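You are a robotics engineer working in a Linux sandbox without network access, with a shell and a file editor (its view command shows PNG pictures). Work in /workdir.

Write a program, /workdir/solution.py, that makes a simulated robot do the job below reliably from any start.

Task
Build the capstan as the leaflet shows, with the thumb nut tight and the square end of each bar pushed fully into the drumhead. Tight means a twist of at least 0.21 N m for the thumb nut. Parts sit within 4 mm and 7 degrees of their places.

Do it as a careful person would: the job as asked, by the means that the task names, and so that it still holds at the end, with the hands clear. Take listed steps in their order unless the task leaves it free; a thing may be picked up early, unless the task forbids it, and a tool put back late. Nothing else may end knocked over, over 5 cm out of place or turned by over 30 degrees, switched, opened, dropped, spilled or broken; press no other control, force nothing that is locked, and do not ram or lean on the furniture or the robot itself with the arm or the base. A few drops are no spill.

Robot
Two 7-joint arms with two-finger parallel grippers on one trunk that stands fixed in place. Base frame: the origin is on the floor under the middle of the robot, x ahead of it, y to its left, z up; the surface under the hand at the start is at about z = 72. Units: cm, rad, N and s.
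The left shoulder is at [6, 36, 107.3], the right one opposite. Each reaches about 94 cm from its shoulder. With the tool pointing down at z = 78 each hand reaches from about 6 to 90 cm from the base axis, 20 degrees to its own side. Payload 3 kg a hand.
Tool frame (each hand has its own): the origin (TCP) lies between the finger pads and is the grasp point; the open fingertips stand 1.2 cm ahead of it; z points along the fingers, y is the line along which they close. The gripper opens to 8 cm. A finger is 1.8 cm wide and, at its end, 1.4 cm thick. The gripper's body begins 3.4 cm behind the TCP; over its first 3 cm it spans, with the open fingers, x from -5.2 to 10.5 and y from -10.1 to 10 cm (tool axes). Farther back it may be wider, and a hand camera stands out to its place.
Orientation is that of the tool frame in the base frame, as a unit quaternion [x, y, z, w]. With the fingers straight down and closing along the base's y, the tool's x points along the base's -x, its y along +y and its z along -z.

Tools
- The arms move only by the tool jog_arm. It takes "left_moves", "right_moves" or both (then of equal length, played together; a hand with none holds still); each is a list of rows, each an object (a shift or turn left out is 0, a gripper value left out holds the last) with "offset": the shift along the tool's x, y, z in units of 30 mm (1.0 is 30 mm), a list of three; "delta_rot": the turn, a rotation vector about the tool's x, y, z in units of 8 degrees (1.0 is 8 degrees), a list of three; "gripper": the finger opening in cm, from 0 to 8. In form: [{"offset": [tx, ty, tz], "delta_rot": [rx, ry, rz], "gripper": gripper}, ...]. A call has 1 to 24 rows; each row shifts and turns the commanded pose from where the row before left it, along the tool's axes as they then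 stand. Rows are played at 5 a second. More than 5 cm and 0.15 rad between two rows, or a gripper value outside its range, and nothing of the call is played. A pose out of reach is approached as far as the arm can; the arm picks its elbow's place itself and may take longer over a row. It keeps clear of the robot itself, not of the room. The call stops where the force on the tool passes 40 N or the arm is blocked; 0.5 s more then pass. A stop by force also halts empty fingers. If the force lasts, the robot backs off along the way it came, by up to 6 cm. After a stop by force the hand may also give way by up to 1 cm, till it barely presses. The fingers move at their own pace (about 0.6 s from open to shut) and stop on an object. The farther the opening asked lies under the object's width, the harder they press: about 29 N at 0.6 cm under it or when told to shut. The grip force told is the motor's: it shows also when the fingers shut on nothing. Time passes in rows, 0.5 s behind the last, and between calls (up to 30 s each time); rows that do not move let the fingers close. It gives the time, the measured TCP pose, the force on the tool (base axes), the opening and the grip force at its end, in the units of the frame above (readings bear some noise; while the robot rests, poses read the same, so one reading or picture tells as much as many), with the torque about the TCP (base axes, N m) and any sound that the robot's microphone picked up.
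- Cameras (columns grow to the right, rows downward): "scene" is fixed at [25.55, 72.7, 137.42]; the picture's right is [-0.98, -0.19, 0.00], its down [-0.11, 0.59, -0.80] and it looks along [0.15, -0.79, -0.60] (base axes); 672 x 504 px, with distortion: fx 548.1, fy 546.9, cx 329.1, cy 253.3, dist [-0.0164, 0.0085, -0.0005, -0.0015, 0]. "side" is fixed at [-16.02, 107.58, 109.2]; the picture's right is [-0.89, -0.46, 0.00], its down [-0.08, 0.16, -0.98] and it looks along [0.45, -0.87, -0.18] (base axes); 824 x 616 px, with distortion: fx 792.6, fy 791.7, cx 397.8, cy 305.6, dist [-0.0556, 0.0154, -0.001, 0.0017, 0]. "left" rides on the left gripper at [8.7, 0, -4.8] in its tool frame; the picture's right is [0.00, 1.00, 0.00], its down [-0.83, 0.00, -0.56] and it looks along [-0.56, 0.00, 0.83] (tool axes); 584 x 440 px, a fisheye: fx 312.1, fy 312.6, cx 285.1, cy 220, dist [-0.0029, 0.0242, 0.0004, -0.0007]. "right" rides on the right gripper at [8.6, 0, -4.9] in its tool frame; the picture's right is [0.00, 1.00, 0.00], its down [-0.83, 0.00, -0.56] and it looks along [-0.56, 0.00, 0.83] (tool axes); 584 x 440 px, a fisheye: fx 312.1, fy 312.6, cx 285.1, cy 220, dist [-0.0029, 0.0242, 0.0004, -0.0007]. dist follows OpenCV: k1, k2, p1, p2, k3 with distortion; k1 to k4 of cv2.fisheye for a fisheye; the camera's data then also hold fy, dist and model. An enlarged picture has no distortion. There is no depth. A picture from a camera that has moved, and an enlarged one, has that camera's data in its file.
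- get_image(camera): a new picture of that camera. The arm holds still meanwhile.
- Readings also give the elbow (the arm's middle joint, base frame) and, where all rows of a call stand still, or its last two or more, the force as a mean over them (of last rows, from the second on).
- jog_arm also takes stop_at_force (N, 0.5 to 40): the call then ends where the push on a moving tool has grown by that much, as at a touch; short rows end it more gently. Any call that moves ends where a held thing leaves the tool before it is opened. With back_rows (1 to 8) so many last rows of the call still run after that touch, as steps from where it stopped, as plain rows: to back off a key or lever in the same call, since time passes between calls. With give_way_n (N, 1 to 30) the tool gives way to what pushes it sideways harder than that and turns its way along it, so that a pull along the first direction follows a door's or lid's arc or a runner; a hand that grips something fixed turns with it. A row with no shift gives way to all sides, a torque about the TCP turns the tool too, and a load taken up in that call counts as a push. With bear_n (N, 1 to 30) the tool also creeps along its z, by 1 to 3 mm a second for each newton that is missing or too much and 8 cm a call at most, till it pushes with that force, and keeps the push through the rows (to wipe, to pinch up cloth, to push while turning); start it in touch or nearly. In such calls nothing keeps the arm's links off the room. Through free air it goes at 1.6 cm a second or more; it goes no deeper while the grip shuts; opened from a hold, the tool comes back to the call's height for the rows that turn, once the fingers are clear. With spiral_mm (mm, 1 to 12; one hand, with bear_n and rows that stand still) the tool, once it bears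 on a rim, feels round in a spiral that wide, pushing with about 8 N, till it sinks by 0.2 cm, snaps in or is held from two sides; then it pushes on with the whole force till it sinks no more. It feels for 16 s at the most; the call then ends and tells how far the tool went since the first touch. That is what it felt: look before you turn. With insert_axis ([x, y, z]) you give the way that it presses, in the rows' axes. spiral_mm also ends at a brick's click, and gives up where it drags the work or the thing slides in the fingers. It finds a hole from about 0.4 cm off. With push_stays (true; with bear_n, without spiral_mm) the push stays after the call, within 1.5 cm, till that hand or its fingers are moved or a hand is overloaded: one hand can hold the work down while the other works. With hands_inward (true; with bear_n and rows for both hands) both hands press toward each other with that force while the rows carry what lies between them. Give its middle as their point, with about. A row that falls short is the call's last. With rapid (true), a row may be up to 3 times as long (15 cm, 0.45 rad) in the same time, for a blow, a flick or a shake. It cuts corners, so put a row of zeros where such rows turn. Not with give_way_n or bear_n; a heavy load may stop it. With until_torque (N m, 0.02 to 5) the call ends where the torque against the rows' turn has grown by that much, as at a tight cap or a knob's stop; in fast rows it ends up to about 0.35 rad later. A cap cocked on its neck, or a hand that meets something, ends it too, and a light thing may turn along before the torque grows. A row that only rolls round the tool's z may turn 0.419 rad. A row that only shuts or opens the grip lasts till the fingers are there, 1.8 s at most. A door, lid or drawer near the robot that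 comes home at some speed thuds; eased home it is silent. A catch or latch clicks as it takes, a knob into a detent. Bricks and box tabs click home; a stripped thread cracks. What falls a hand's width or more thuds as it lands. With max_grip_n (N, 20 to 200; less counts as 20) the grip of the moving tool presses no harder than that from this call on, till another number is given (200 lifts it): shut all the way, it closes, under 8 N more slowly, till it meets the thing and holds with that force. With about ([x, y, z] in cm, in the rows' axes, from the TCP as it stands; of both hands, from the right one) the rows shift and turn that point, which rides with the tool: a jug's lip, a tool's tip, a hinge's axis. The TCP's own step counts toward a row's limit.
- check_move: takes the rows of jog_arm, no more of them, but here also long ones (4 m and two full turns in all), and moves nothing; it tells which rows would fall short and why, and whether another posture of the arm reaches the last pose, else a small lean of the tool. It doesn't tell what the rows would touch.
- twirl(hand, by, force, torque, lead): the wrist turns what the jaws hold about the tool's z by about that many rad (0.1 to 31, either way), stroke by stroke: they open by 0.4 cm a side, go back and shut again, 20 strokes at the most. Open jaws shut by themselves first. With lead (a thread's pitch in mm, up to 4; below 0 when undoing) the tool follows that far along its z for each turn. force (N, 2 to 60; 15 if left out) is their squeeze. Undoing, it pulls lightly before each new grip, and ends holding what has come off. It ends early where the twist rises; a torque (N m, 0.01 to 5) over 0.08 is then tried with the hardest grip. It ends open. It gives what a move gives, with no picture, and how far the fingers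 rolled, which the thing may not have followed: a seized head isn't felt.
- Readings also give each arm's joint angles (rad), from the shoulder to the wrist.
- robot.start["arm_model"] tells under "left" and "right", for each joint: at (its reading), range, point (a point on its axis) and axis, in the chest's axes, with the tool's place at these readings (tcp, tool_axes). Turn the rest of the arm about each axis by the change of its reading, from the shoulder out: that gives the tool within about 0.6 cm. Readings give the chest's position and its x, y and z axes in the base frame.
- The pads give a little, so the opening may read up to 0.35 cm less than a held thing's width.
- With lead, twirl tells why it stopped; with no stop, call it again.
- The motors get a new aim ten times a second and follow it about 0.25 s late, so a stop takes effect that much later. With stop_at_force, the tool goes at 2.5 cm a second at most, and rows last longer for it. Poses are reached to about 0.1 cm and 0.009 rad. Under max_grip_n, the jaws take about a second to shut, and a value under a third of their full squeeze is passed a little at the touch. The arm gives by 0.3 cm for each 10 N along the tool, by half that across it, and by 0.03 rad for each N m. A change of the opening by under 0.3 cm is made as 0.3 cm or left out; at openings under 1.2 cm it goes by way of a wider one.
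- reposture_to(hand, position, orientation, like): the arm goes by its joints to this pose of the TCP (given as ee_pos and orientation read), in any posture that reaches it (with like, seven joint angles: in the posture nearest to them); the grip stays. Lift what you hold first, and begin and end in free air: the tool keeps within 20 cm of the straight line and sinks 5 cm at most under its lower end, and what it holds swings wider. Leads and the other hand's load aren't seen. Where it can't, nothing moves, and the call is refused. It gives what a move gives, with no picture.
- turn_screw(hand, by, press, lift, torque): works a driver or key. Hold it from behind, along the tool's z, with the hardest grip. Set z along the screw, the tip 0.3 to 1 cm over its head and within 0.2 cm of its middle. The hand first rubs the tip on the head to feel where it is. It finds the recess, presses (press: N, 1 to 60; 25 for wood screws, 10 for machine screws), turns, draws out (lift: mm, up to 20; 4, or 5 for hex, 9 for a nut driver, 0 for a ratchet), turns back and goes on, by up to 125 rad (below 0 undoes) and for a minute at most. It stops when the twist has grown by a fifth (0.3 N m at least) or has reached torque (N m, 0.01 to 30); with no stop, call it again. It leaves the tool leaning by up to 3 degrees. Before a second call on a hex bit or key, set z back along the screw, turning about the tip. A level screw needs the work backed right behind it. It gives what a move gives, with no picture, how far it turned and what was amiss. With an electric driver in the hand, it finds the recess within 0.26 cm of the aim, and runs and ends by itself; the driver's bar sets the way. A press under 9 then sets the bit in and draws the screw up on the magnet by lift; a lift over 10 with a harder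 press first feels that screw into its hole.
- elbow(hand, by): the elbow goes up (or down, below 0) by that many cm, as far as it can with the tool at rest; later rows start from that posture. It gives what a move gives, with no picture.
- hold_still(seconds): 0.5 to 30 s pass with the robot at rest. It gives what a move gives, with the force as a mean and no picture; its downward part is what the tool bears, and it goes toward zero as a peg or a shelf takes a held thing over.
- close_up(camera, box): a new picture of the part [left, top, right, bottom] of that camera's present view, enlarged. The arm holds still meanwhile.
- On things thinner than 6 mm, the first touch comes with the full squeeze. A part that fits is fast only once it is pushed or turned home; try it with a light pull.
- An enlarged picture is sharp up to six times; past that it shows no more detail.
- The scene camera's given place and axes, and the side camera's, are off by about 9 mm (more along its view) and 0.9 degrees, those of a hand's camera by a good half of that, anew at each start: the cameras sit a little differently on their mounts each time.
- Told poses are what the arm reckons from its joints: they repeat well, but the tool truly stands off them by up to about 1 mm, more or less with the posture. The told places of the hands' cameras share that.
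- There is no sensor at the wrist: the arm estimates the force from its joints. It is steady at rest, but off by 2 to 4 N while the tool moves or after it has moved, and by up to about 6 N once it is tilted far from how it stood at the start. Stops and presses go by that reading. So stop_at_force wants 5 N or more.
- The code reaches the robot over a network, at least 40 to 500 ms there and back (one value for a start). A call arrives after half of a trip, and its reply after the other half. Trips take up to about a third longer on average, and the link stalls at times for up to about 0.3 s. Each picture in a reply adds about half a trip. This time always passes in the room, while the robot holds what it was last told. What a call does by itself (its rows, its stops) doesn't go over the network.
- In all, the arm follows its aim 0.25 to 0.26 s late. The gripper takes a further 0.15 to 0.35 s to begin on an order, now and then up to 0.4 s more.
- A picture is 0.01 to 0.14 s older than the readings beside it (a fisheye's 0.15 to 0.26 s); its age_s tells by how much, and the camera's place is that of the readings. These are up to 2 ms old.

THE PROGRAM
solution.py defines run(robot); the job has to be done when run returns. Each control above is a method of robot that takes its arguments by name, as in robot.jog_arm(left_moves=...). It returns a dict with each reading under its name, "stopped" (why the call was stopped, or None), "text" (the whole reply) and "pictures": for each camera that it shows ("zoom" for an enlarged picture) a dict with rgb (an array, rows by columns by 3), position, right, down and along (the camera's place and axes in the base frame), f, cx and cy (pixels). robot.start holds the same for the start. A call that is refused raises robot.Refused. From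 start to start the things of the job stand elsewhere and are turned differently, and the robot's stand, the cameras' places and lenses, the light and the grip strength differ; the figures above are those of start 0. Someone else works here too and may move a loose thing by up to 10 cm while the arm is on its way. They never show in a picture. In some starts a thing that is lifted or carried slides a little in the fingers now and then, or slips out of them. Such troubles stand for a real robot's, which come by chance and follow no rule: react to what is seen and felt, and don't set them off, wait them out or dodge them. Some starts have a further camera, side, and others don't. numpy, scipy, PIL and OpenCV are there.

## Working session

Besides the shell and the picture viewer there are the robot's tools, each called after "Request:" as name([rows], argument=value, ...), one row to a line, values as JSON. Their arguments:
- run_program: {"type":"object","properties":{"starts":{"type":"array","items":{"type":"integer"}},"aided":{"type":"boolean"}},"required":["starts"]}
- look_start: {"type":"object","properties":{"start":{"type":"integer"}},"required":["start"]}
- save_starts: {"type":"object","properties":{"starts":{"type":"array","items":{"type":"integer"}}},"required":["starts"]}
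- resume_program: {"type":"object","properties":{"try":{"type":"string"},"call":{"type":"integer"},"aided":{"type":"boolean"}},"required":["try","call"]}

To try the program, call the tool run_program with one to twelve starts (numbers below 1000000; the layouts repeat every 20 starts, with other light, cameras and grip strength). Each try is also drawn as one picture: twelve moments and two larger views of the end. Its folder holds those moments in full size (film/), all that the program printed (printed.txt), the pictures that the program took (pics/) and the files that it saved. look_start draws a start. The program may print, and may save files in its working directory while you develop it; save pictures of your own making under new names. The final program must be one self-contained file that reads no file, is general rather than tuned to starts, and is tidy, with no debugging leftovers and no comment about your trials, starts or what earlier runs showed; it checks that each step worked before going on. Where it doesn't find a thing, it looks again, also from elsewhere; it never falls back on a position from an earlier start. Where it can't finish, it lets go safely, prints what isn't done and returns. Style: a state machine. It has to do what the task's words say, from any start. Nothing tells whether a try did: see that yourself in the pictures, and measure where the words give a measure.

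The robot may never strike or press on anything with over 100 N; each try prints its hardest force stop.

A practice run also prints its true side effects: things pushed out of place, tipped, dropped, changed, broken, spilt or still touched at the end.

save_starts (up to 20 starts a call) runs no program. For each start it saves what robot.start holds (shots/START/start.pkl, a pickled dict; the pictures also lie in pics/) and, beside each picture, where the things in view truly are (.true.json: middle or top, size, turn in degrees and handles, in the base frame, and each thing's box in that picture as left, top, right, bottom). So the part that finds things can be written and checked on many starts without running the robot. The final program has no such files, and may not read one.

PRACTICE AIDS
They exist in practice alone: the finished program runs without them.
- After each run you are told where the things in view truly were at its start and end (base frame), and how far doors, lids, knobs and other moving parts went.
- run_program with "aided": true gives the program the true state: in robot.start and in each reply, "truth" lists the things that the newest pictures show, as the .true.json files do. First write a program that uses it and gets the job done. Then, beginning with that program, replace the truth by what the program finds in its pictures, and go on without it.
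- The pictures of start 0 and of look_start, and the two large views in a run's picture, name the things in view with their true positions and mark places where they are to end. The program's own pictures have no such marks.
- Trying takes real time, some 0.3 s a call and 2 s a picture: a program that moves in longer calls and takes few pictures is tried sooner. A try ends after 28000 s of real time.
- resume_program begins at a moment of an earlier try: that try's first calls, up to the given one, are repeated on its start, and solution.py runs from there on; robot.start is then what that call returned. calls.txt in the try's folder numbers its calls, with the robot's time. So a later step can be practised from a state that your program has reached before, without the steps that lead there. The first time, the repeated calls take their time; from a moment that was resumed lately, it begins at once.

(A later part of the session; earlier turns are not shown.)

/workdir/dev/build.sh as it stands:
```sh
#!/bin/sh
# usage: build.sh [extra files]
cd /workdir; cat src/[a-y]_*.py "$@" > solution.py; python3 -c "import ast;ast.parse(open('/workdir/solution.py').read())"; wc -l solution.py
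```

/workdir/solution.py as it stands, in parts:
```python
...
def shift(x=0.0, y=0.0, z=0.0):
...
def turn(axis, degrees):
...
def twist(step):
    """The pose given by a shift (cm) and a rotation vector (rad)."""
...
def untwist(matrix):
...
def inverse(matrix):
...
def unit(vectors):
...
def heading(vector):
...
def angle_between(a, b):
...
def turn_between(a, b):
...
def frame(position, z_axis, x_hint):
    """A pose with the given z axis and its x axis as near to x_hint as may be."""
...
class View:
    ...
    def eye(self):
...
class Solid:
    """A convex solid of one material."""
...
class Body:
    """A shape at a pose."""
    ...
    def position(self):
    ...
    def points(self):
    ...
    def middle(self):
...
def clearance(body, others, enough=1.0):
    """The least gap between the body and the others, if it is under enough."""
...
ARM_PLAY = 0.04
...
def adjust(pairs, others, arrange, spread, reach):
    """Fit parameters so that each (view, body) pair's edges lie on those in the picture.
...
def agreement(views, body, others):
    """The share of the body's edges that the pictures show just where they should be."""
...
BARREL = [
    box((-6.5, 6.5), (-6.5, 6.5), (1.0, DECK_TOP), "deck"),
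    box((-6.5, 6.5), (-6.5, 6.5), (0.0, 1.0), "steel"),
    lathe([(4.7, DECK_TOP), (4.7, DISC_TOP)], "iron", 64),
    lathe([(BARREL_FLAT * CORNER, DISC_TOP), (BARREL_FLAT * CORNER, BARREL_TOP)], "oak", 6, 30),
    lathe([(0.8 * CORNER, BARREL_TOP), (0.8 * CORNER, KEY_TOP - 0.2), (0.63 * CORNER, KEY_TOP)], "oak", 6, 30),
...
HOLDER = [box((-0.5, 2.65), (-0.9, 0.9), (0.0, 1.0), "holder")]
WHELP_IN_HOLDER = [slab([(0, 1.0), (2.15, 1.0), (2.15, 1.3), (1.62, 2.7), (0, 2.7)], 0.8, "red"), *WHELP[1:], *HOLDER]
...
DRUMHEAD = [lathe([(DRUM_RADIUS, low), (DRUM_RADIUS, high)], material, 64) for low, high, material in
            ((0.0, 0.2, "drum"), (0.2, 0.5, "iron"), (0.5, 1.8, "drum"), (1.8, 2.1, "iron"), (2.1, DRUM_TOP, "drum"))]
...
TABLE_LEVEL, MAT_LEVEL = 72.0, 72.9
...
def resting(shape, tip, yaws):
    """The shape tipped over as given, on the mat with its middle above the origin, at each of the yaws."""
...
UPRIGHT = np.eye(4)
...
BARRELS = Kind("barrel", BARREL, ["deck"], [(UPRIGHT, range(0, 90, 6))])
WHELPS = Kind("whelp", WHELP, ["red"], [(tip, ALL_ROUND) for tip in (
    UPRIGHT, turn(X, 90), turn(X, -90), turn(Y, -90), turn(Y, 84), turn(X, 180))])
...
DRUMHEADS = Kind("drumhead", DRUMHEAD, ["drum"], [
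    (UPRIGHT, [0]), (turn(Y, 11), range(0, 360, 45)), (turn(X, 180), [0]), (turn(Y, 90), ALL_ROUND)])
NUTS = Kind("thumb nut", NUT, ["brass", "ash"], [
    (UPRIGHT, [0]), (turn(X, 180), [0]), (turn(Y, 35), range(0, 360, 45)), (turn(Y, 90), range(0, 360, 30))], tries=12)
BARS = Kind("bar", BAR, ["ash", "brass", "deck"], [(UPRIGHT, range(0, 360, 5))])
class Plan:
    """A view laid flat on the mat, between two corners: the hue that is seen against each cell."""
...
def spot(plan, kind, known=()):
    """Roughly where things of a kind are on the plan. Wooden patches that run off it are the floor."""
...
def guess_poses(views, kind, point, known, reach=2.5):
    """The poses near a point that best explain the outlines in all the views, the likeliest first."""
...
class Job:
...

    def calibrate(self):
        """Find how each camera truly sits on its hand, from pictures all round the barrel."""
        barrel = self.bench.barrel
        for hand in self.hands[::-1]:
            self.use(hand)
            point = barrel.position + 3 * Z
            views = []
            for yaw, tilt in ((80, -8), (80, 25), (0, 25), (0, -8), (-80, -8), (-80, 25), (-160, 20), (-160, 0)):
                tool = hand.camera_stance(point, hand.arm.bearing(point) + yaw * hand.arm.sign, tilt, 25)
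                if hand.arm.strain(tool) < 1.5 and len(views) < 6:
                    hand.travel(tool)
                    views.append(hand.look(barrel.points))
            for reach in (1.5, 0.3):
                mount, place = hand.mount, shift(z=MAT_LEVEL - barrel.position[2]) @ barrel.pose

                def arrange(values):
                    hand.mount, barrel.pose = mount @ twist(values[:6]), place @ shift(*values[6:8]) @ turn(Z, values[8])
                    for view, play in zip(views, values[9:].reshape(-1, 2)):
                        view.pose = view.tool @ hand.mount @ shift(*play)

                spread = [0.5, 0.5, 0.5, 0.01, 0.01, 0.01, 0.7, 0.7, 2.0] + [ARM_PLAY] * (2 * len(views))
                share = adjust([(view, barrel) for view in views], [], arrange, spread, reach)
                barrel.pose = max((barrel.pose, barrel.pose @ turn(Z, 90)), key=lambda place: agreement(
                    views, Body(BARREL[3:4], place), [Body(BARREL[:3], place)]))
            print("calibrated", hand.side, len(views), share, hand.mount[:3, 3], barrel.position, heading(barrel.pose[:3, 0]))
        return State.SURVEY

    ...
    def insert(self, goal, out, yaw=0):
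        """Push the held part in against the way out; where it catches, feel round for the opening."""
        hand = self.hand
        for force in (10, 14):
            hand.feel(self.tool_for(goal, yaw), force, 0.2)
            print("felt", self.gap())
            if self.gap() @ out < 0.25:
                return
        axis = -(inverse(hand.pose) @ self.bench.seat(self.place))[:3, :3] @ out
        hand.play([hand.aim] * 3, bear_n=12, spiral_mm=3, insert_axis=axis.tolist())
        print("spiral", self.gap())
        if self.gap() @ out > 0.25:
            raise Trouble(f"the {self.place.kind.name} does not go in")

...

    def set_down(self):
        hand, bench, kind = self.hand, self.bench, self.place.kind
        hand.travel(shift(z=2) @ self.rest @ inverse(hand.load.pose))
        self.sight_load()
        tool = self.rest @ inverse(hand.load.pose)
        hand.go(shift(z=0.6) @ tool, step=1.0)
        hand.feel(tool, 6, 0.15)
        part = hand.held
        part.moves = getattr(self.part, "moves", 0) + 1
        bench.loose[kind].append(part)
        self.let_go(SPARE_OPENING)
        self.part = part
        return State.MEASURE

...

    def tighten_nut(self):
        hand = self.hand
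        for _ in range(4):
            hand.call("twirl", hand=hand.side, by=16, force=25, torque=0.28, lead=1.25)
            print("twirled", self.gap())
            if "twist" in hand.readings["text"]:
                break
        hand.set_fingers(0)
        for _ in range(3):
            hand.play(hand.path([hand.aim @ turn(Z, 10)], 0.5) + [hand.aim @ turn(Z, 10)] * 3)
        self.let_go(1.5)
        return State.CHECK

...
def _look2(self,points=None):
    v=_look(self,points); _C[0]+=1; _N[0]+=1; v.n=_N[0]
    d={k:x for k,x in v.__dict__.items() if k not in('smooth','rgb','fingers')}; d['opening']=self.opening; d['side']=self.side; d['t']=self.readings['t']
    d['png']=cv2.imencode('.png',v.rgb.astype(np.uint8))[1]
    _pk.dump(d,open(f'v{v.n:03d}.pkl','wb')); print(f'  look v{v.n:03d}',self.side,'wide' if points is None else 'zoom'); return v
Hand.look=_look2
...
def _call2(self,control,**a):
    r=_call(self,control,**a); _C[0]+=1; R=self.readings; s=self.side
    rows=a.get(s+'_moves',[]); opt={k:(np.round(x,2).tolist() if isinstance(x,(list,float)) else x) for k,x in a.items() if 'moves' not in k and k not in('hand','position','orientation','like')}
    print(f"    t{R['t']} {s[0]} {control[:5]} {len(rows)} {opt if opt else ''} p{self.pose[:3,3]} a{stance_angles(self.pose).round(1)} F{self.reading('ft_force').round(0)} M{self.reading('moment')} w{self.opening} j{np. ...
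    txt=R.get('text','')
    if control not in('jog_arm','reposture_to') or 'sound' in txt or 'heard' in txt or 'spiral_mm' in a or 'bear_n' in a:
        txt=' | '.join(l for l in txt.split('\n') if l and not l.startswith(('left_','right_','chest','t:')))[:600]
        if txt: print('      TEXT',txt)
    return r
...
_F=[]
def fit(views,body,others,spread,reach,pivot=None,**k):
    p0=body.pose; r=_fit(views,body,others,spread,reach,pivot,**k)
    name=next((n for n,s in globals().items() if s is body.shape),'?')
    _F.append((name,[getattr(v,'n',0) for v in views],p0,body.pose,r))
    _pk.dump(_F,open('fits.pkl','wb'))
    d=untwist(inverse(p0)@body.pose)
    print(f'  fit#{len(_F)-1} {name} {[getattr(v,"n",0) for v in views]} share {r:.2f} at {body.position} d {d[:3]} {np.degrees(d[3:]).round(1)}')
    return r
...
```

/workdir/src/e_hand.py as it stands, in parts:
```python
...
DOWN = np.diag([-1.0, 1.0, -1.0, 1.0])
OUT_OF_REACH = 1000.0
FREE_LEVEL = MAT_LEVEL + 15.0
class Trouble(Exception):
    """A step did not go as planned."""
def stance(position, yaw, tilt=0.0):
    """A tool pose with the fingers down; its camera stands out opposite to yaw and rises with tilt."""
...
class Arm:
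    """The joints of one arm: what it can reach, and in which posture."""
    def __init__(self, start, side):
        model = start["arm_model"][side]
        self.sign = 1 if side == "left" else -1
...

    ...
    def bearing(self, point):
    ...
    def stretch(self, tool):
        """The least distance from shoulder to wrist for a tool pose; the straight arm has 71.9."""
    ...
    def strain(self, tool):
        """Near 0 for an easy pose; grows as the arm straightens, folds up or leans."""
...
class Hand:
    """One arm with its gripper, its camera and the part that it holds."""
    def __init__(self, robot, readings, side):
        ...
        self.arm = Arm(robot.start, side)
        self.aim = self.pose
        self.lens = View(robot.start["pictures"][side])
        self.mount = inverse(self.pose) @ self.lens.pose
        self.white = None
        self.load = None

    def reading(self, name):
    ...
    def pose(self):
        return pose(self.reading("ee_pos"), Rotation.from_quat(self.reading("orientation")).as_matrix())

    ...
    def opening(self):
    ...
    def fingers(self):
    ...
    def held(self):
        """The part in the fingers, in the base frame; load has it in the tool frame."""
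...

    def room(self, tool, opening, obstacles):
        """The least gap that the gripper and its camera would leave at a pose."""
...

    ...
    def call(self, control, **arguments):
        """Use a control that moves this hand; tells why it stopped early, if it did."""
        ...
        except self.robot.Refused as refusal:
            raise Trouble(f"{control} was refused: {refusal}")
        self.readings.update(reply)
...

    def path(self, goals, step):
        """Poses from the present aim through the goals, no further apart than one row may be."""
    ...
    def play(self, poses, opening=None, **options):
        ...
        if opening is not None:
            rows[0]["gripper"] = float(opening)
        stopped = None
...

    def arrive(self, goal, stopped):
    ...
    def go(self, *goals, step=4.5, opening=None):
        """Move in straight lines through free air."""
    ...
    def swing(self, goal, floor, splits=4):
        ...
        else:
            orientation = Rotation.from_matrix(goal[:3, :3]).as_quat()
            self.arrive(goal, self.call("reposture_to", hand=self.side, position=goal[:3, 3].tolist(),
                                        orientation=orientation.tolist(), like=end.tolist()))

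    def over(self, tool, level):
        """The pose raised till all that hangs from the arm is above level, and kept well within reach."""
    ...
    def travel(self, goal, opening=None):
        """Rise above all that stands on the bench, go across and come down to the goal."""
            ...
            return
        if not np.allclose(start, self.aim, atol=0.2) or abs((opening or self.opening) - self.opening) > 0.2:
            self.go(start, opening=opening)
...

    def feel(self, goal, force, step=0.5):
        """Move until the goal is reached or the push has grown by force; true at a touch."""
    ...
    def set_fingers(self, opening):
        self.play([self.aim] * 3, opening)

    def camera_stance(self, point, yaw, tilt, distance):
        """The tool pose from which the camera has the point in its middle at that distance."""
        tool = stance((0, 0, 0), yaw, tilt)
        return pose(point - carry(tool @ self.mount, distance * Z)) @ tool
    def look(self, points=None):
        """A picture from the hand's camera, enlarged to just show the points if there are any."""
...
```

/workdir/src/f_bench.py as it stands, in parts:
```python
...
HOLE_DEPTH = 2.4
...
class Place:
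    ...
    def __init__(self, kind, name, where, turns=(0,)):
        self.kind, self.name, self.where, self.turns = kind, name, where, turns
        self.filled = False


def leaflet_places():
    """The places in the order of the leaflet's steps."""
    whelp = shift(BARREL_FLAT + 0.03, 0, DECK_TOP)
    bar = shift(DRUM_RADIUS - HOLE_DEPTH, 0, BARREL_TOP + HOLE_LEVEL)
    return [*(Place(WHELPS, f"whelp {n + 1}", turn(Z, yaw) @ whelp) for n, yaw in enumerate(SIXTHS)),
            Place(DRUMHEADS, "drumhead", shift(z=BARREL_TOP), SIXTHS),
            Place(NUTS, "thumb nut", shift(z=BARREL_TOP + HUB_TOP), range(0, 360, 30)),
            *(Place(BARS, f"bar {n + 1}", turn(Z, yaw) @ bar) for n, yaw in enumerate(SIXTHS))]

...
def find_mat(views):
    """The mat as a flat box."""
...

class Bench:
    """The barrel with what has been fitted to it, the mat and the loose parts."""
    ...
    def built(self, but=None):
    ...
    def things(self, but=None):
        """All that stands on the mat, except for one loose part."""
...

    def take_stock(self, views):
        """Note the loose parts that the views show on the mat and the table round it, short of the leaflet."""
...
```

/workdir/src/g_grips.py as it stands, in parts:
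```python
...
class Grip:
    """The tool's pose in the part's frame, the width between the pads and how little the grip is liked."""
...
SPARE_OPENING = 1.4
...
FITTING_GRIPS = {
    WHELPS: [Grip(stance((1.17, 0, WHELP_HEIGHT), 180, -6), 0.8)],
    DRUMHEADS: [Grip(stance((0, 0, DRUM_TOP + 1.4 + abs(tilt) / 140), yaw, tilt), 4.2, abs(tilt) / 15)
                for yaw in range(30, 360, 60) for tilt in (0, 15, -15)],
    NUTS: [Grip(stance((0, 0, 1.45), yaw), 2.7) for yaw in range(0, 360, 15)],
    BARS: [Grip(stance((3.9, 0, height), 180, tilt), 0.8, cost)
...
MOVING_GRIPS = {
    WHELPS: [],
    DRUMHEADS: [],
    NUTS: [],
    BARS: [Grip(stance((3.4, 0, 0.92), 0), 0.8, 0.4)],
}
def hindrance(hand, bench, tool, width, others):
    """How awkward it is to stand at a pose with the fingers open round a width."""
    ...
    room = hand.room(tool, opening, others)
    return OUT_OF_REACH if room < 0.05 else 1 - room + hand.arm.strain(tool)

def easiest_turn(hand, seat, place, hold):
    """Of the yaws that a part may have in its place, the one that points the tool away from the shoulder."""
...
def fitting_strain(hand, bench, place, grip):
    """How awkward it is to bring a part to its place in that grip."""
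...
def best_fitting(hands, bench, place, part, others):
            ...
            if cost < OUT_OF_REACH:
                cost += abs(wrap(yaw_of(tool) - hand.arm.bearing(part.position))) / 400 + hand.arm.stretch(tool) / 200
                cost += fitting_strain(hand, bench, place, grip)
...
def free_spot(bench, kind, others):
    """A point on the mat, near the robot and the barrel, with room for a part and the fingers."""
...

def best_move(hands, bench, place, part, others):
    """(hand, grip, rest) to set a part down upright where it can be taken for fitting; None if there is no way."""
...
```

```bash
cd /workdir; cp src/h_job.py dev/h_job_old2.py; python3 - <<'E'
p='src/e_hand.py'; s=open(p).read()
s=s.replace('''        self.white = None
        self.load = None
''','''        self.corner = stance((34, 36 * self.arm.sign, 106), 0)
        self.white = self.load = self.grip = None
        self.doubt = 0.0
''')
s=s.replace('''    def room(self, tool, opening, obstacles):''','''    def reluctance(self, point):
        """Grows near the corner in which the other hand waits, and when this hand has just failed."""
        return self.doubt + np.exp((16 - np.linalg.norm(point[:2] - self.corner[:2, 3] * (1, -1))) / 3)

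    def room(self, tool, opening, obstacles):''')
s=s.replace('''        self.aim = self.pose
        return reply["stopped"]
''','''        self.aim = self.pose
        if self.load and self.opening < self.grip.width - 0.35:
            self.load = None
            raise Trouble(f"the part has slipped out of the {self.side} hand")
        return reply["stopped"]
''')
s=s.replace('''            raise Trouble(f"{control} was refused: {refusal}")''','''            return f"refused: {refusal}"''')
s=s.replace('''            orientation = Rotation.from_matrix(goal[:3, :3]).as_quat()
            self.arrive(goal, self.call("reposture_to", hand=self.side, position=goal[:3, 3].tolist(),
                                        orientation=orientation.tolist(), like=end.tolist()))
''','''            stopped = self.call("reposture_to", hand=self.side, position=goal[:3, 3].tolist(),
                                orientation=Rotation.from_matrix(goal[:3, :3]).as_quat().tolist(), like=end.tolist())
            if stopped and stopped.startswith("refused"):
                self.go(goal)
            else:
                self.arrive(goal, stopped)
''')
s=s.replace('''        self.play([self.aim] * 3, opening)''','''        self.play([self.aim] * 3, opening)

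    def park(self):
        if np.linalg.norm((self.pose - self.corner)[:3, 3]) > 2:
            self.travel(self.corner)''')
s=s.replace('''rows[0]["gripper"] = float(opening)''','''rows[0]["gripper"] = float(min(opening, 8.0))''')
s=s.replace('''abs((opening or self.opening) - self.opening) > 0.2''','''abs((opening or self.opening) - self.opening) > 0.4''')
open(p,'w').write(s)

p='src/g_grips.py'; s=open(p).read()
s=s.replace('''[Grip(stance((0, 0, 1.45), yaw), 2.7) for yaw in range(0, 360, 15)]''','''[Grip(stance((0, 0, 1.4), yaw), 2.7) for yaw in range(15, 360, 30)]''')
s=s.replace('''                for yaw in range(30, 360, 60) for tilt in (0, 15, -15)],''','''                for yaw in range(0, 360, 30) for tilt in (0, 15, -15)],''')
s=s.replace('''1 - room + hand.arm.strain(tool)''','''1 - room + hand.arm.strain(tool) + hand.reluctance(tool[:3, 3])''')
s=s.replace('''    WHELPS: [],
''','''    WHELPS: [Grip(stance((0.85, side * 0.95, 5.55), side * 90, -40), 1.67, 0.5) for side in (-1, 1)],
''')
open(p,'w').write(s)
E
cat > src/h_job.py <<'E'


# ----------------------------------------------------------------------------
# The job
# ----------------------------------------------------------------------------

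class State(Enum):
    FIND_BARREL = auto()
    CALIBRATE = auto()
    SURVEY = auto()
    CHOOSE = auto()
    MEASURE = auto()
    GRASP = auto()
    CARRY = auto()
    SET_DOWN = auto()
    SEAT_WHELP = auto()
    SEAT_DRUMHEAD = auto()
    START_NUT = auto()
    TIGHTEN_NUT = auto()
    PUSH_BAR = auto()
    CHECK = auto()
    INSPECT = auto()
    RECOVER = auto()
    GIVE_UP = auto()
    FINISH = auto()


FITTING_STATES = {WHELPS: State.SEAT_WHELP, DRUMHEADS: State.SEAT_DRUMHEAD, NUTS: State.START_NUT, BARS: State.PUSH_BAR}

# Where the wide pictures are taken from: ahead of and beside the mat's middle, and the tilt.
LOOKOUTS = ((0, 0, 25), (-8, -6, 25), (6, 6, 10), (-8, 6, 10), (6, -6, 25))

# How a part may have slid between the fingers, in the tool frame.
SLIDES = [shift(x, 0, z) @ turn(Y, pitch) for x, z, pitch in (
    (0.5, 0, 0), (-0.5, 0, 0), (0, 0.4, 0), (0, 0.8, 0), (0, 0, 8), (0, 0, -8), (0, 0.3, 16), (0, 0.3, -16))]

NUT_TORQUE, NUT_LEAD = 0.3, 1.25
WORTH_A_MOVE = 3.0
MOST_TROUBLES = 12


class Job:
    """The state machine; each state is the method of its name and returns the next state."""

    def __init__(self, robot):
        readings = dict(robot.start)
        self.hands = [Hand(robot, readings, side) for side in ("left", "right")]
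        self.hand = self.hands[0]
        self.bench = self.place = self.part = self.rest = self.retreat = None
        self.views, self.letdowns = [], []
        self.troubles = self.overviews = self.moves = 0

    def run(self, state=State.FIND_BARREL):
        while state is not None:
            try:
                state = getattr(self, state.name.lower())()
            except Trouble as trouble:
                print(f"{state.name}: {trouble}")
                self.troubles += 1
                state = State.RECOVER if self.troubles < MOST_TROUBLES else State.GIVE_UP

    # ---- moving and looking ----

    def use(self, hand):
        """Make a hand the working one, and park the other."""
        if hand is not self.hand:
            self.hand.park()
            self.hand = hand
        next(other for other in self.hands if other is not hand).park()
        return hand

    def overview(self, x, y):
        """A wide picture from each hand; each new call takes them from somewhere else."""
        ahead, aside, tilt = LOOKOUTS[self.overviews % len(LOOKOUTS)]
        self.overviews += 1
        for hand in sorted(self.hands, key=lambda hand: hand.arm.sign * hand.pose[1, 3]):
            lookout = stance((x + ahead, y + aside + 19 * hand.arm.sign, 106), 0, tilt)
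            hand.travel(hand.over(lookout, FREE_LEVEL), opening=None if hand.load else 8)
        return [hand.look() for hand in self.hands]

    def look_at(self, point, swerve, radius):
        """An enlarged picture of a point, taken from swerve degrees beside the arm's own direction."""
        hand = self.hand
        yaw = hand.arm.bearing(point) + swerve * hand.arm.sign
        tools = [(abs(more) / 30 + abs(tilt + 8) / 30, hand.camera_stance(point, yaw + more, tilt, 24))
                 for tilt in (-8, 8, 25) for more in (0, 20, -20, -40)]
        _, tool = min(tools, key=lambda item: item[0] + 4 * hand.arm.strain(item[1]))
        hand.travel(tool, opening=8)
        return hand.look(point + radius * np.r_[np.eye(3), -np.eye(3)])

    def sight_load(self):
        """Measure how the part sits in the fingers."""
        hand = self.hand
        part = hand.held
        view = hand.look(np.r_[part.points + 0.8, part.points - 0.8])
        around = [view.fingers, *self.bench.built()]
        if refit([view], part, around, (0.15, 0.04, 0.15, 0.5, 2, 0.7), SLIDES, view.tool) < 0.25:
            raise Trouble("the part is not seen in the fingers")
        hand.load.pose = inverse(view.tool) @ part.pose
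        return view

    def sight_barrel(self):
        """Measure where the barrel stands, as the working hand sees it."""
        hand, bench = self.hand, self.bench
        view = hand.look(bench.barrel.points)
        if not bench.track_barrel([view], [view.fingers, *([hand.held] if hand.load else [])], 0.5):
            raise Trouble("the barrel is no longer where it was")
        return view

    # ---- getting to know the bench ----

    def find_barrel(self):
        views = self.overview(54, 0)
        mat = find_mat(views)
        barrel = search_barrel(views, mat, [])
        self.bench = Bench(barrel, mat)
        self.overviews = 0
        return State.CALIBRATE

    def calibrate(self):
        """Find how each camera truly sits on its hand, from pictures all round the barrel."""
        barrel = self.bench.barrel
        for hand in self.hands[::-1]:
            self.use(hand)
            point = barrel.position + 3 * Z
            views = []
            for yaw, tilt in ((80, -8), (80, 25), (0, 25), (0, -8), (-80, -8), (-80, 25), (-160, 20), (-160, 0)):
                tool = hand.camera_stance(point, hand.arm.bearing(point) + yaw * hand.arm.sign, tilt, 25)
                if hand.arm.strain(tool) < 1.5 and len(views) < 6:
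                    hand.travel(tool)
                    views.append(hand.look(barrel.points))
            if calibrate_camera(hand, views, barrel) < 0.6:
                self.bench = None
                raise Trouble(f"the pictures from the {hand.side} hand do not agree")
        return State.SURVEY

    def survey(self):
        """Look over the bench for the barrel and the loose parts."""
        bench = self.bench
        views = self.overview(*bench.mat.middle[:2])
        if self.place is None:
            bench.mat = find_mat(views)
        bench.follow_barrel(views)
        bench.take_stock(views)
        return State.CHOOSE

    # ---- taking a part ----

    def choose(self):
        """Pick the next place of the leaflet, a part for it and the hand that looks at that part."""
        bench = self.bench
        empty = [place for place in bench.places if not place.filled]
        if not empty:
            return State.FINISH
        kind = empty[0].kind
        places, parts = [place for place in empty if place.kind is kind], bench.loose[kind]
        if not parts:
            return State.SURVEY if self.overviews < 2 * len(LOOKOUTS) else State.GIVE_UP
        grip = FITTING_GRIPS[kind][0]
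        puts = np.array([[fitting_strain(hand, bench, place, grip) for place in places] for hand in self.hands])
        takes = np.array([[np.exp(hand.arm.stretch(stance(part.middle, 0)) / 8 - 8) + hand.reluctance(part.middle)
                           for part in parts] for hand in self.hands])
        costs = np.minimum(puts[:, :, None], 2 * WORTH_A_MOVE) + takes[:, None, :]
        doubts = [sum(np.linalg.norm(part.middle - point) < 2.5 for point in self.letdowns) for part in parts]
        pairs = zip(*linear_sum_assignment(costs.min(0) + 10 * np.array(doubts)))
        row, column = min(pairs, key=lambda pair: 100 * doubts[pair[1]] + np.linalg.norm(
            parts[pair[1]].middle - bench.barrel.position))
        self.place, self.part = places[row], parts[column]
        self.use(self.hands[np.argmin(takes[:, column])])
        return State.MEASURE

    def measure(self):
        """Find the chosen part's pose from two sides."""
        bench, part, kind = self.bench, self.part, self.place.kind
        others, point = bench.things(but=part), part.middle
        first = -25 * (sum(np.linalg.norm(point - letdown) < 2.5 for letdown in self.letdowns) % 3)
        self.views = []
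        for swerve in (first, first + 75):
            self.views.append(self.look_at(point, swerve, kind.radius + 2.5))
            if not guess_poses(self.views, kind, point, bench.built()):
                return self.forget_part()
        share, found = locate(self.views, kind, point, bench.built(), others)
        if share < 0.42:
            return self.forget_part()
        part.pose, part.shape = found.pose, found.shape
        bench.loose[kind] = [body for body in bench.loose[kind]
                             if body is part or np.linalg.norm((body.middle - part.middle)[:2]) > 1.5]
        if kind is BARS:
            part.pose = max((part.pose @ turn(X, roll) for roll in range(0, 360, 90)), key=lambda place: place[2, 2])
        return State.GRASP

    def forget_part(self):
        """The part isn't where it was thought to be, so others may have moved too."""
        self.letdowns.append(self.part.middle)
        self.bench.loose[self.place.kind].remove(self.part)
        return State.CHOOSE

    def grasp(self):
        """Take the part so that it can be fitted, or else so that it can be set down better."""
        bench, part, kind = self.bench, self.part, self.place.kind
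        others = bench.things(but=part)
        cost, hand, grip = best_fitting(self.hands, bench, self.place, part, others)
        move = best_move(self.hands, bench, self.place, part, others) if cost > WORTH_A_MOVE + 2 * self.moves else None
        self.rest = None
        if move:
            hand, grip, self.rest = move
        elif cost >= OUT_OF_REACH:
            self.letdowns.append(part.middle)
            raise Trouble(f"the {kind.name} cannot be taken as it lies")
        self.use(hand)
        hand.travel(part.pose @ grip.tool @ shift(z=-3.5), opening=grip.width + 3.5)
        view = hand.look(part.points)
        around = [view.fingers, *others]
        fit([view, *self.views], part, around, (0.2, 0.2, 0.2, 2, 2, 2), 0.4)
        if fit([view], part, around, (0.08, 0.08, 0.03, 0.1, 0.1, 0.1), 0.2) < 0.3:
            raise Trouble(f"the {kind.name} is no longer where it was")
        tool = part.pose @ grip.tool
        hand.go(tool @ shift(z=-2.2), opening=grip.width + SPARE_OPENING)
        if hand.feel(tool, 10):
            raise Trouble("the fingers met something")
        load = Body(kind.shape, inverse(hand.pose) @ part.pose)
        hand.set_fingers(0)
        if abs(hand.opening - grip.width) > 0.3:
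            raise Trouble(f"the fingers missed the {kind.name}")
        hand.load, hand.grip = load, grip
        bench.loose[kind].remove(part)
        if part.shape is WHELP_IN_HOLDER:
            bench.stands.append(Body(HOLDER, part.pose))
        if kind is BARS and clearance(part, bench.built()) < 0:
            hand.go(part.pose @ shift(HOLE_DEPTH + 0.5) @ grip.tool, step=0.4)
        hand.go(shift(z=2) @ hand.aim, step=1.0)
        return State.SET_DOWN if move else State.CARRY

    # ---- putting it in its place ----

    def tool_for(self, offset):
        """The tool pose that has the held part at an offset from its place."""
        hand, seat = self.hand, self.bench.seat(self.place)
        return seat @ offset @ turn(Z, easiest_turn(hand, seat, self.place, hand.load.pose)) @ inverse(hand.load.pose)

    def gap(self):
        """Where the held part is, in the frame of its place."""
        return carry(inverse(self.bench.seat(self.place)), self.hand.held.position)

    def approach(self, *offsets):
        """Bring the held part through the offsets from its place; the last is where to back out to."""
        tools = [self.tool_for(offset) for offset in offsets]
        self.hand.go(*tools[:-1], tools[-1], step=1.5)
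        self.retreat = tools[-1]

    def insert(self, goal):
        """Press the held part down to the goal; where it catches, feel round for the opening."""
        hand = self.hand
        for force in (10, 14):
            hand.feel(self.tool_for(goal), force, 0.2)
            if self.gap()[2] < 0.25:
                return
        hand.play([hand.aim] * 3, bear_n=12, spiral_mm=3, insert_axis=(-hand.pose[2, :3]).tolist())
        if self.gap()[2] > 0.25:
            raise Trouble(f"the {self.place.kind.name} does not go in")

    def let_go(self, spare):
        hand = self.hand
        hand.load = self.retreat = None
        hand.set_fingers(hand.opening + spare)
        hand.go(hand.aim @ shift(z=-2.5), step=1.0)

    def carry(self):
        """Bring the part to where its place is in view, and see that it still sits well enough in the fingers."""
        hand, kind = self.hand, self.place.kind
        lookouts = {WHELPS: [shift(1.0)], DRUMHEADS: [shift()], NUTS: [shift()],
                    BARS: [shift(HOLE_DEPTH + 1.0, aside) for aside in (2.2, -2.2)]}[kind]
        lookout = min((self.tool_for(offset) for offset in lookouts), key=hand.arm.stretch)
        back = {DRUMHEADS: 7.0, NUTS: 3.0}.get(kind, 0.0)
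        hand.travel(hand.over(pose(back * unit(lookout[:3, 0] * (-1, -1, 0))) @ lookout, FREE_LEVEL))
        self.views = [self.sight_load(), self.sight_barrel()]
        self.rest = None
        return FITTING_STATES[kind] if sits_well(hand, self.bench, self.place, self.tool_for(UPRIGHT)) else State.SET_DOWN

    def set_down(self):
        """Stand the held part on a free spot of the mat, to take it anew."""
        hand, bench, kind = self.hand, self.bench, self.place.kind
        self.moves += 1
        if self.rest is None:
            self.rest = best_rest(self.hands, hand, bench, self.place)
        hand.travel(shift(z=2) @ self.rest @ inverse(hand.load.pose))
        self.sight_load()
        tool = self.rest @ inverse(hand.load.pose)
        hand.go(shift(z=0.6) @ tool, step=1.0)
        hand.feel(tool, 6, 0.15)
        self.part, self.rest = hand.held, None
        bench.loose[kind].append(self.part)
        self.let_go(SPARE_OPENING)
        return State.MEASURE

    def seat_whelp(self):
        self.hand.go(self.tool_for(shift(1.0, 0, 2.0)))
        self.sight_load()
        self.sight_barrel()
        self.approach(shift(0.3, 0, 1.8), shift(-0.02, 0, 1.6))
        self.insert(shift(-0.02))
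        self.let_go(0.65)
        return State.CHECK

    def seat_drumhead(self):
        """The bar holes show how the hexagon inside is turned."""
        hand = self.hand
        turned, strength = hole_yaw(self.views[:1], hand.held, [])
        if strength < 0.02:
            raise Trouble("the bar holes of the drumhead are not seen")
        hand.load.pose = hand.load.pose @ turn(Z, turned)
        hand.go(self.tool_for(shift(z=5.5)), step=2.5)
        self.sight_load()
        self.approach(shift(z=4.4))
        self.insert(UPRIGHT)
        self.let_go(1.8)
        return State.CHECK

    def start_nut(self):
        """Set the nut lightly on the end of the stud."""
        self.hand.go(self.tool_for(shift(z=2.0)), step=2.5)
        self.sight_load()
        self.approach(shift(z=1.3))
        for _ in range(2):
            self.hand.feel(self.tool_for(UPRIGHT), 6, 0.15)
            if self.gap()[2] < 0.9:
                return State.TIGHTEN_NUT
        raise Trouble("the thumb nut does not go onto the stud")

    def tighten_nut(self):
        """Run the nut down until the twist reaches the torque."""
        hand = self.hand
        hand.load = self.retreat = None
        for by in (20, 25):
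            stopped = hand.call("twirl", hand=hand.side, by=by, force=25, torque=NUT_TORQUE, lead=NUT_LEAD)
            if stopped:
                break
        self.place.tight = "rose to the torque" in str(stopped)
        if not self.place.tight:
            raise Trouble("the thumb nut does not come tight")
        self.let_go(1.0)
        return State.CHECK

    def push_bar(self):
        """Push the square end into its hole; where it butts against the rim, try a little higher or lower."""
        hand = self.hand
        self.bench.find_holes(self.views[1], [hand.held])
        self.approach(shift(HOLE_DEPTH + 0.8, 0, 3.0), shift(HOLE_DEPTH + 0.8), shift(HOLE_DEPTH + 0.5, 0, 0.08))
        for aside, up in ((0, 0.08), (0, 0.25), (0, -0.1), (0, 0.42), (0.2, 0.15), (-0.2, 0.15), (0, -0.27)):
            hand.go(self.tool_for(shift(HOLE_DEPTH + 0.35, aside, up)), step=0.4)
            goal = self.tool_for(shift(-0.4, aside, up))
            before = np.inf
            while self.gap()[0] < before - 0.1:
                before = self.gap()[0]
                hand.feel(goal, 6, 0.14)
                goal = pose(-(self.gap()[0] + 0.4) * self.bench.seat(self.place)[:3, 0]) @ hand.aim
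                if self.gap()[0] < 0.1:
                    break
            if self.gap()[0] < 0.45:
                self.let_go(1.0)
                return State.CHECK
        raise Trouble("the bar does not go in")

    # ---- checking, and getting out of trouble ----

    def check(self):
        """See that the part stays in its place once it has been let go."""
        hand, bench, place = self.hand, self.bench, self.place
        hand.go(hand.aim @ shift(z=-3.0), opening=hand.opening + 3)
        view = hand.look(np.r_[Body(place.kind.shape, bench.seat(place)).points, bench.barrel.points])
        place.filled = True
        if not bench.track_barrel([view], [view.fingers], 0.5) or not place.is_met_by(bench.occupant(place, [view]), bench):
            return State.INSPECT
        self.troubles = self.overviews = self.moves = 0
        for each in self.hands:
            each.doubt = 0.0
        step_done = all(other.filled for other in bench.places if other.kind is place.kind)
        return State.INSPECT if step_done and place.kind in (WHELPS, BARS) else State.CHOOSE

    def inspect(self):
        """Look the capstan over from two sides; a part that isn't home is taken out and fitted again."""
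        bench, kind = self.bench, self.place.kind
        point = bench.barrel.position + (9 if kind in (BARS, NUTS) else 6) * Z
        self.use(min(self.hands, key=lambda hand: hand.arm.stretch(stance(point, 0))))
        self.views = [self.look_at(point, swerve, 13 if kind is BARS else 9) for swerve in (55, -45)]
        if not bench.track_barrel(self.views, [], 0.5):
            raise Trouble("the barrel is no longer where it was")
        if kind is BARS:
            bench.find_holes(self.views[1], [])
        astray = []
        for place in bench.places:
            if place.kind is kind:
                part = bench.occupant(place, self.views)
                place.filled = place.is_met_by(part, bench)
                if part and not place.filled:
                    astray.append((place, part))
        for self.place, self.part in astray:
            bench.loose[kind].append(self.part)
        if astray:
            self.troubles += 1
            return State.GRASP if self.troubles < MOST_TROUBLES else State.GIVE_UP
        return State.CHOOSE if all(place.filled for place in bench.places if place.kind is kind) else State.SURVEY

    def back_off(self):
        hand = self.hand
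        retreat, self.retreat = self.retreat, None
        if hand.load is None:
            hand.set_fingers(hand.opening + 1)
            hand.go(hand.aim @ shift(z=-2.0), step=1.0)
        elif retreat is not None:
            hand.go(retreat, step=0.5)

    def recover(self):
        """Back away and look where the barrel is; go on with the part if it is still held, or else take stock anew."""
        if self.bench is None:
            return State.FIND_BARREL
        if self.place is None:
            return State.SURVEY
        self.hand.doubt += 0.5
        self.back_off()
        self.bench.follow_barrel(self.overview(*self.bench.mat.middle[:2]))
        self.use(self.hand)
        if self.hand.load is None:
            return State.INSPECT
        self.rest = None
        return State.CARRY if self.troubles % 3 else State.SET_DOWN

    def give_up(self):
        """Put down what is held and say what is left to do."""
        for step in (self.back_off, self.set_down, self.finish):
            try:
                if self.hand.load or step == self.finish:
                    step()
            except Trouble as trouble:
                print(f"GIVE_UP: {trouble}")
        places = self.bench.places if self.bench else leaflet_places()
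        print("Not done:", ", ".join(place.name for place in places if not place.filled))
        return None

    def finish(self):
        self.hand.park()
        self.use(self.hand)
        return None


def run(robot):
    Job(robot).run()
E
python3 - <<'E'
p='/workdir/src/f_bench.py'; s=open(p).read()
s=s.replace('''        self.filled = False

''','''        self.filled = False
        self.tight = kind is not NUTS

    def is_met_by(self, part, bench):
        """Whether the part sits here well within the tolerance."""
        if part is None or not self.tight:
            return False
        miss = inverse(bench.seat(self)) @ part.pose
        return np.linalg.norm(miss[:3, 3]) < 0.27 and angle_between(miss[:3, 2], Z) < 5

''',1)
s=s.replace('''class Bench:''','''def search_barrel(views, mat, fitted):
    """The barrel as wide pictures show it, with the parts that have been fitted (given in its frame)."""
    low, high = mat.points[:, :2].min(0), mat.points[:, :2].max(0)
    found = [(0.0, None)]
    for view in views:
        for barrel in spot(Plan(view, low - 8, high + 8), BARRELS):
            for place in (barrel.pose, barrel.pose @ turn(Z, 90)):
                guess = Body(BARREL, place)
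                around = [view.fingers, *(Body(part.shape, place @ part.pose) for part in fitted)]
                found.append((fit([view], guess, around, (1, 1, 0.3, 0, 0, 5), 1.5), guess))
    share, barrel = max(found, key=lambda item: item[0])
    if share < 0.5:
        raise Trouble("the barrel is not in view")
    return barrel


def calibrate_camera(hand, views, barrel):
    """Fit the camera's mount and the barrel's place to views from all round; gives the share of edges found."""
    for reach in (1.5, 0.3):
        mount, place = hand.mount, shift(z=MAT_LEVEL - barrel.position[2]) @ barrel.pose

        def arrange(values):
            hand.mount, barrel.pose = mount @ twist(values[:6]), place @ shift(*values[6:8]) @ turn(Z, values[8])
            for view, play in zip(views, values[9:].reshape(-1, 2)):
                view.pose = view.tool @ hand.mount @ shift(*play)

        spread = [0.5, 0.5, 0.5, 0.01, 0.01, 0.01, 0.7, 0.7, 2.0] + [ARM_PLAY] * (2 * len(views))
        share = adjust([(view, barrel) for view in views], [], arrange, spread, reach)
        barrel.pose = max((barrel.pose, barrel.pose @ turn(Z, 90)), key=lambda place: agreement(
            views, Body(BARREL[3:4], place), [Body(BARREL[:3], place)]))
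    return share


class Bench:''')
s=s.replace('''    def take_stock(self, views):''','''    def track_barrel(self, views, others, reach):
        """Correct the barrel's pose by the views; false if they don't show it there."""
        barrel = Body(BARREL, self.barrel.pose)
        seen = fit(views, barrel, [*others, *self.built()[1:]], (reach, reach, 0.15, 0.2, 0.2, 1), reach) > 0.4
        if seen:
            self.barrel = barrel
        return seen

    def follow_barrel(self, views):
        """Make sure of the barrel in wide pictures, and search for it if it has been moved."""
        around = self.built()[1:]
        if max(fit([view], Body(BARREL, self.barrel.pose), around, (0.3, 0.3, 0.3, 0, 0, 1), 0.6) for view in views) < 0.5:
            fitted = [Body(place.kind.shape, place.where) for place in self.places if place.filled]
            found = search_barrel(views, self.mat, fitted).pose
            self.barrel.pose = min((found @ turn(Z, yaw) for yaw in range(0, 360, 90)),
                                   key=lambda place: turn_between(place, self.barrel.pose))

    def find_holes(self, view, others):
        """Put the places of the bars where the drumhead, which has some play on its key, has its holes."""
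        seat = next(place for place in self.places if place.kind is DRUMHEADS)
        drumhead = Body(DRUMHEAD, self.seat(seat))
        around = [view.fingers, *others, *self.built(but=seat)]
        fit([view], drumhead, around, (0.1, 0.1, 0.05, 0.2, 0.2, 0), 0.3)
        turned, strength = hole_yaw([view], drumhead, around)
        if strength > 0.05 and abs(turned) < 7:
            play = inverse(self.barrel.pose) @ drumhead.pose @ turn(Z, turned) @ inverse(seat.where)
            for place, drawn in zip(self.places, leaflet_places()):
                if place.kind is BARS:
                    place.where = play @ drawn.where

    def occupant(self, place, views):
        """The part that the views show in a place or part way in, if there is one."""
        part = Body(place.kind.shape, self.seat(place))
        out = X if place.kind is BARS else Z
        jumps = [pose(out * way) for way in (0.5, 1.0, 1.5)]
        around = [*(view.fingers for view in views[-1:] if len(views) == 1), *self.built(but=place)]
        return part if refit(views, part, around, (0.15, 0.15, 0.15, 2, 2, 2), jumps) > 0.35 else None

    def take_stock(self, views):''')
open(p,'w').write(s)

p='/workdir/src/g_grips.py'; s=open(p).read()
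old=s[s.index('def best_move('):]
new='''def rests_for(hands, bench, place, others):
    """(cost of fitting it from there, pose) for ways to stand a part on a free spot, the best first."""
    kind = place.kind
    where = shift(*free_spot(bench, kind, others))
    rests = [Body(kind.shape, where @ body.pose) for body in resting(kind.shape, UPRIGHT, range(0, 360, 30))]
    return sorted(((best_fitting(hands, bench, place, rest, others)[0], rest.pose) for rest in rests), key=lambda way: way[0])


def best_move(hands, bench, place, part, others):
    """(hand, grip, rest) to set a part down upright where it can be taken for fitting; None if there is no way."""
    rests = rests_for(hands, bench, place, [*others, part])
    takes = [(grip.cost + hindrance(hand, bench, part.pose @ grip.tool, grip.width, others), hand, grip)
             for hand in hands for grip in FITTING_GRIPS[place.kind] + MOVING_GRIPS[place.kind]]
    best, way = OUT_OF_REACH, None
    for take, hand, grip in sorted(takes, key=lambda item: item[0]):
        for fitting, rest in rests:
            if take + fitting < best:
                cost = take + fitting + hindrance(hand, bench, rest @ grip.tool, grip.width, others)
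                if cost < best:
                    best, way = cost - 0.2, (hand, grip, rest)
    return way


def best_rest(hands, hand, bench, place):
    """The best pose in which to stand the part that a hand holds."""
    others = bench.things()
    return min(rests_for(hands, bench, place, others), key=lambda way: way[0] + hindrance(
        hand, bench, way[1] @ inverse(hand.load.pose), hand.grip.width, others))[1]


def sits_well(hand, bench, place, tool):
    """Whether the hand can put its part home with the tool at that pose; the nut must also turn true."""
    off = untwist(hand.grip.tool @ hand.load.pose)
    if place.kind is NUTS and (np.hypot(*off[:2]) > 0.15 or abs(off[2]) > 0.2 or np.hypot(*off[3:5]) > 0.07):
        return False
    return (hand.grip in FITTING_GRIPS[place.kind] and hand.room(tool, hand.opening, bench.built()) > 0.03
            and hand.arm.strain(tool) < OUT_OF_REACH)
'''
s=s.replace(old,new)
open(p,'w').write(s)
E
cat > dev/hooks.py <<'E'

# ---- development hooks ----
import pickle as _pk, time as _time
def stance_angles(tool): return Rotation.from_matrix((tool @ DOWN)[:3, :3]).as_euler('ZXY', degrees=True)
np.set_printoptions(precision=2, suppress=True, linewidth=200)
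_print=print; _LOG=open('log.txt','a')
def log(*a): _print(*a,file=_LOG,flush=True)
def print(*a,**k):
    log('!!',*a); _print(f"t{_T[0]:.0f}",' '.join(map(str,a))[:170])
_N=[0]; _C=[0]; _T0=_time.time(); _T=[0]
_look=Hand.look
def _look2(self,points=None):
    v=_look(self,points); _C[0]+=1; _N[0]+=1; v.n=_N[0]
    d={k:x for k,x in v.__dict__.items() if k not in('smooth','rgb','fingers')}; d['opening']=self.opening; d['side']=self.side; d['t']=self.readings['t']
    d['png']=cv2.imencode('.png',v.rgb.astype(np.uint8))[1]
    _pk.dump(d,open(f'v{v.n:03d}.pkl','wb')); log(f'  look v{v.n:03d}',self.side,'wide' if points is None else 'zoom'); return v
Hand.look=_look2
_call=Hand.call
def _call2(self,control,**a):
    r='?'
    try: r=_call(self,control,**a); return r
    finally:
        R=self.readings; s=self.side; _T[0]=R['t']
        if not (r or '').startswith('refused'): _C[0]+=1
        rows=a.get(s+'_moves',[]); opt={k:(np.round(x,2).tolist() if isinstance(x,(list,float)) else x) for k,x in a.items() if 'moves' not in k and k not in('hand','position','orientation','like')}
        log(f"    t{R['t']} #{_C[0]} {s[0]} {control[:5]} {len(rows)} {opt if opt else ''} p{self.pose[:3,3]} a{stance_angles(self.pose).round(1)} F{self.reading('ft_force').round(0)} M{self.reading('moment')} w{self.opening} j{np.degrees(self.reading('joint angles')).round().astype(int).tolist()}".replace(', ',' '), (r or '').replace('the force on the tool changed by as much as was asked','TOUCH').split('; the comm')[0][:150])
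        txt=R.get('text','')
        if control not in('jog_arm','reposture_to') or 'sound' in txt or 'heard' in txt or 'spiral_mm' in a or 'bear_n' in a or r=='?':
            txt=' | '.join(l for l in txt.split('\n') if l and not l.startswith(('left_','right_','chest','t:')))[:600]
            if txt: log('      TEXT',txt)
Hand.call=_call2
_fit=fit; _F=[]; _Q=[0]
def _name(body): return next((n for n,s in globals().items() if s is body.shape),'?')
def _note(views,body,p0,r,tag=''):
    _F.append((_name(body),[getattr(v,'n',0) for v in views],p0,body.pose,r)); _pk.dump(_F,open('fits.pkl','wb'))
    d=untwist(inverse(p0)@body.pose)
    log(f'  {tag}fit#{len(_F)-1} {_name(body)} {[getattr(v,"n",0) for v in views]} share {r:.2f} at {body.position} d {d[:3]} {np.degrees(d[3:]).round(1)}')
def fit(views,body,others,spread,reach,pivot=None,**k):
    p0=body.pose; r=_fit(views,body,others,spread,reach,pivot,**k)
    if not _Q[0]: _note(views,body,p0,r)
    return r
_refit=refit
def refit(views,body,*a,**k):
    p0=body.pose; _Q[0]=1; r=_refit(views,body,*a,**k); _Q[0]=0; _note(views,body,p0,r,'re'); return r
_locate=locate
def locate(views,*a):
    _Q[0]=1; r,b=_locate(views,*a); _Q[0]=0
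    if b: _note(views,b,b.pose,r,'locate '); log('   located',_name(b),b.middle,'yaw',round(heading(b.pose[:3,0])),'up',b.pose[2,:3])
    return r,b
_hy=hole_yaw
def hole_yaw(*a):
    r=_hy(*a); log('   holes',r); return r
_bf=best_fitting; _bm=best_move
def best_move(*a):
    _Q[0]=1; r=_bm(*a); _Q[0]=0; log('   move',r and (r[0].side,untwist(r[1].tool),untwist(r[2]))); return r
def best_fitting(*a):
    r=_bf(*a)
    if not _Q[0]: log('   way',round(r[0],2),r[1].side,r[2].tool[:3,3],stance_angles(r[2].tool))
    return r
_ARM=[None]; _ainit=Arm.__init__
def _ainit2(self,start,side): _ARM[0]=start['arm_model']; _ainit(self,start,side)
Arm.__init__=_ainit2
_sl=Job.sight_load
def _sl2(self):
    v=_sl(self); d=untwist(self.hand.grip.tool@self.hand.load.pose); log('   hold',d[:3],np.degrees(d[3:]).round(1)); return v
Job.sight_load=_sl2
_feel=Hand.feel
def _feel2(self,*a):
    r=_feel(self,*a)
    if self.load and _JOB[0].place: log('   gap',_JOB[0].gap())
    return r
Hand.feel=_feel2
_JOB=[None]
def _save(self,name):
    b=self.bench
    if b is None: return
    def pb(x): return x and (_name(x),x.pose)
    st=dict(arm=_ARM[0],barrel=b.barrel.pose,mat=b.mat.points,places=[(p.name,p.where,p.filled,p.tight) for p in b.places],stands=[pb(x) for x in b.stands],
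            loose={k.name:[pb(x) for x in v] for k,v in b.loose.items()},hands=[(h.mount,h.aim,h.white,{k:v for k,v in h.lens.__dict__.items() if k not in('rgb','smooth')},pb(h.load),h.grip and h.load and (FITTING_GRIPS[self.place.kind]+MOVING_GRIPS[self.place.kind]).index(h.grip)) for h in self.hands],
            t=self.hands[0].readings['t'],place=self.place and self.place.name,hand=self.hands.index(self.hand),state=name,rest=self.rest,retreat=self.retreat,part=pb(self.part))
    _pk.dump(st,open(f"state_{_C[0]}.pkl",'wb'))
def _wrap(name):
    f=getattr(Job,name)
    def g(self):
        _JOB[0]=self
        log('STATE',name,'t',self.hands[0].readings['t'],'call',_C[0],'real',round(_time.time()-_T0),'cpu',round(_time.process_time()),self.place and self.place.name,self.hand.side, self.part.middle if name=='measure' else '')
        if name in('choose','carry','recover','set_down','inspect','tighten_nut','check'): _save(self,name)
        r=f(self)
        if name=='survey':
            for kind,bodies in self.bench.loose.items(): log('  ',kind.name,[(b.middle.round(1).tolist(),round(heading(b.pose[:3,0])),round(float(b.pose[2,2]),1)) for b in bodies])
        if name=='calibrate': log('   mounts',[h.mount[:3,3] for h in self.hands],self.bench.barrel.position,self.bench.bounds)
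        return r
    setattr(Job,name,g)
for _s in State: _wrap(_s.name.lower())
def restore(robot,path):
    st=_pk.load(open(path,'rb')); pic=dict(rgb=np.zeros((2,2,3)),right=X,down=Y,along=Z,position=X,f=1,cx=1,cy=1)
    class Fake: start={**robot.start,'arm_model':st['arm'],'pictures':{s:pic for s in('left','right')}}
    job=Job(Fake); _C[0]=int(path.split('_')[-1][:-4])
    mk=lambda x: x and Body(globals()[x[0]],x[1])
    b=job.bench=Bench(Body(BARREL,st['barrel']),Body([Solid(st['mat'],'mat')],np.eye(4)))
    for p in b.places:
        for n,w,f,t in st['places']:
            if n==p.name: p.where,p.filled,p.tight=w,f,t
        if p.name==st['place']: job.place=p
    for h,(m,aim,white,lens,load,grip) in zip(job.hands,st['hands']):
        h.robot=robot; h.lens.__dict__.update(lens); h.mount,h.aim,h.white,h.load=m,aim,white,mk(load)
        if load: h.grip=(FITTING_GRIPS[job.place.kind]+MOVING_GRIPS[job.place.kind])[grip]
    b.stands=[mk(x) for x in st['stands']]
    b.loose={k:[mk(x) for x in st['loose'].get(k.name,[])] for k in (DRUMHEADS,WHELPS,BARS,NUTS)}
    job.hand=job.hands[st['hand']]; job.rest,job.retreat,job.part=st['rest'],st['retreat'],mk(st['part'])
    job.first=State[st['state'].upper()]; _JOB[0]=job
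    return job
E
dev/build.sh dev/hooks.py; python3 -m pyflakes solution.py 2>/dev/null | head; python3 -c "exec(open('/workdir/solution.py').read())"; rm -f log.txt
```

```text
1790 solution.py
```

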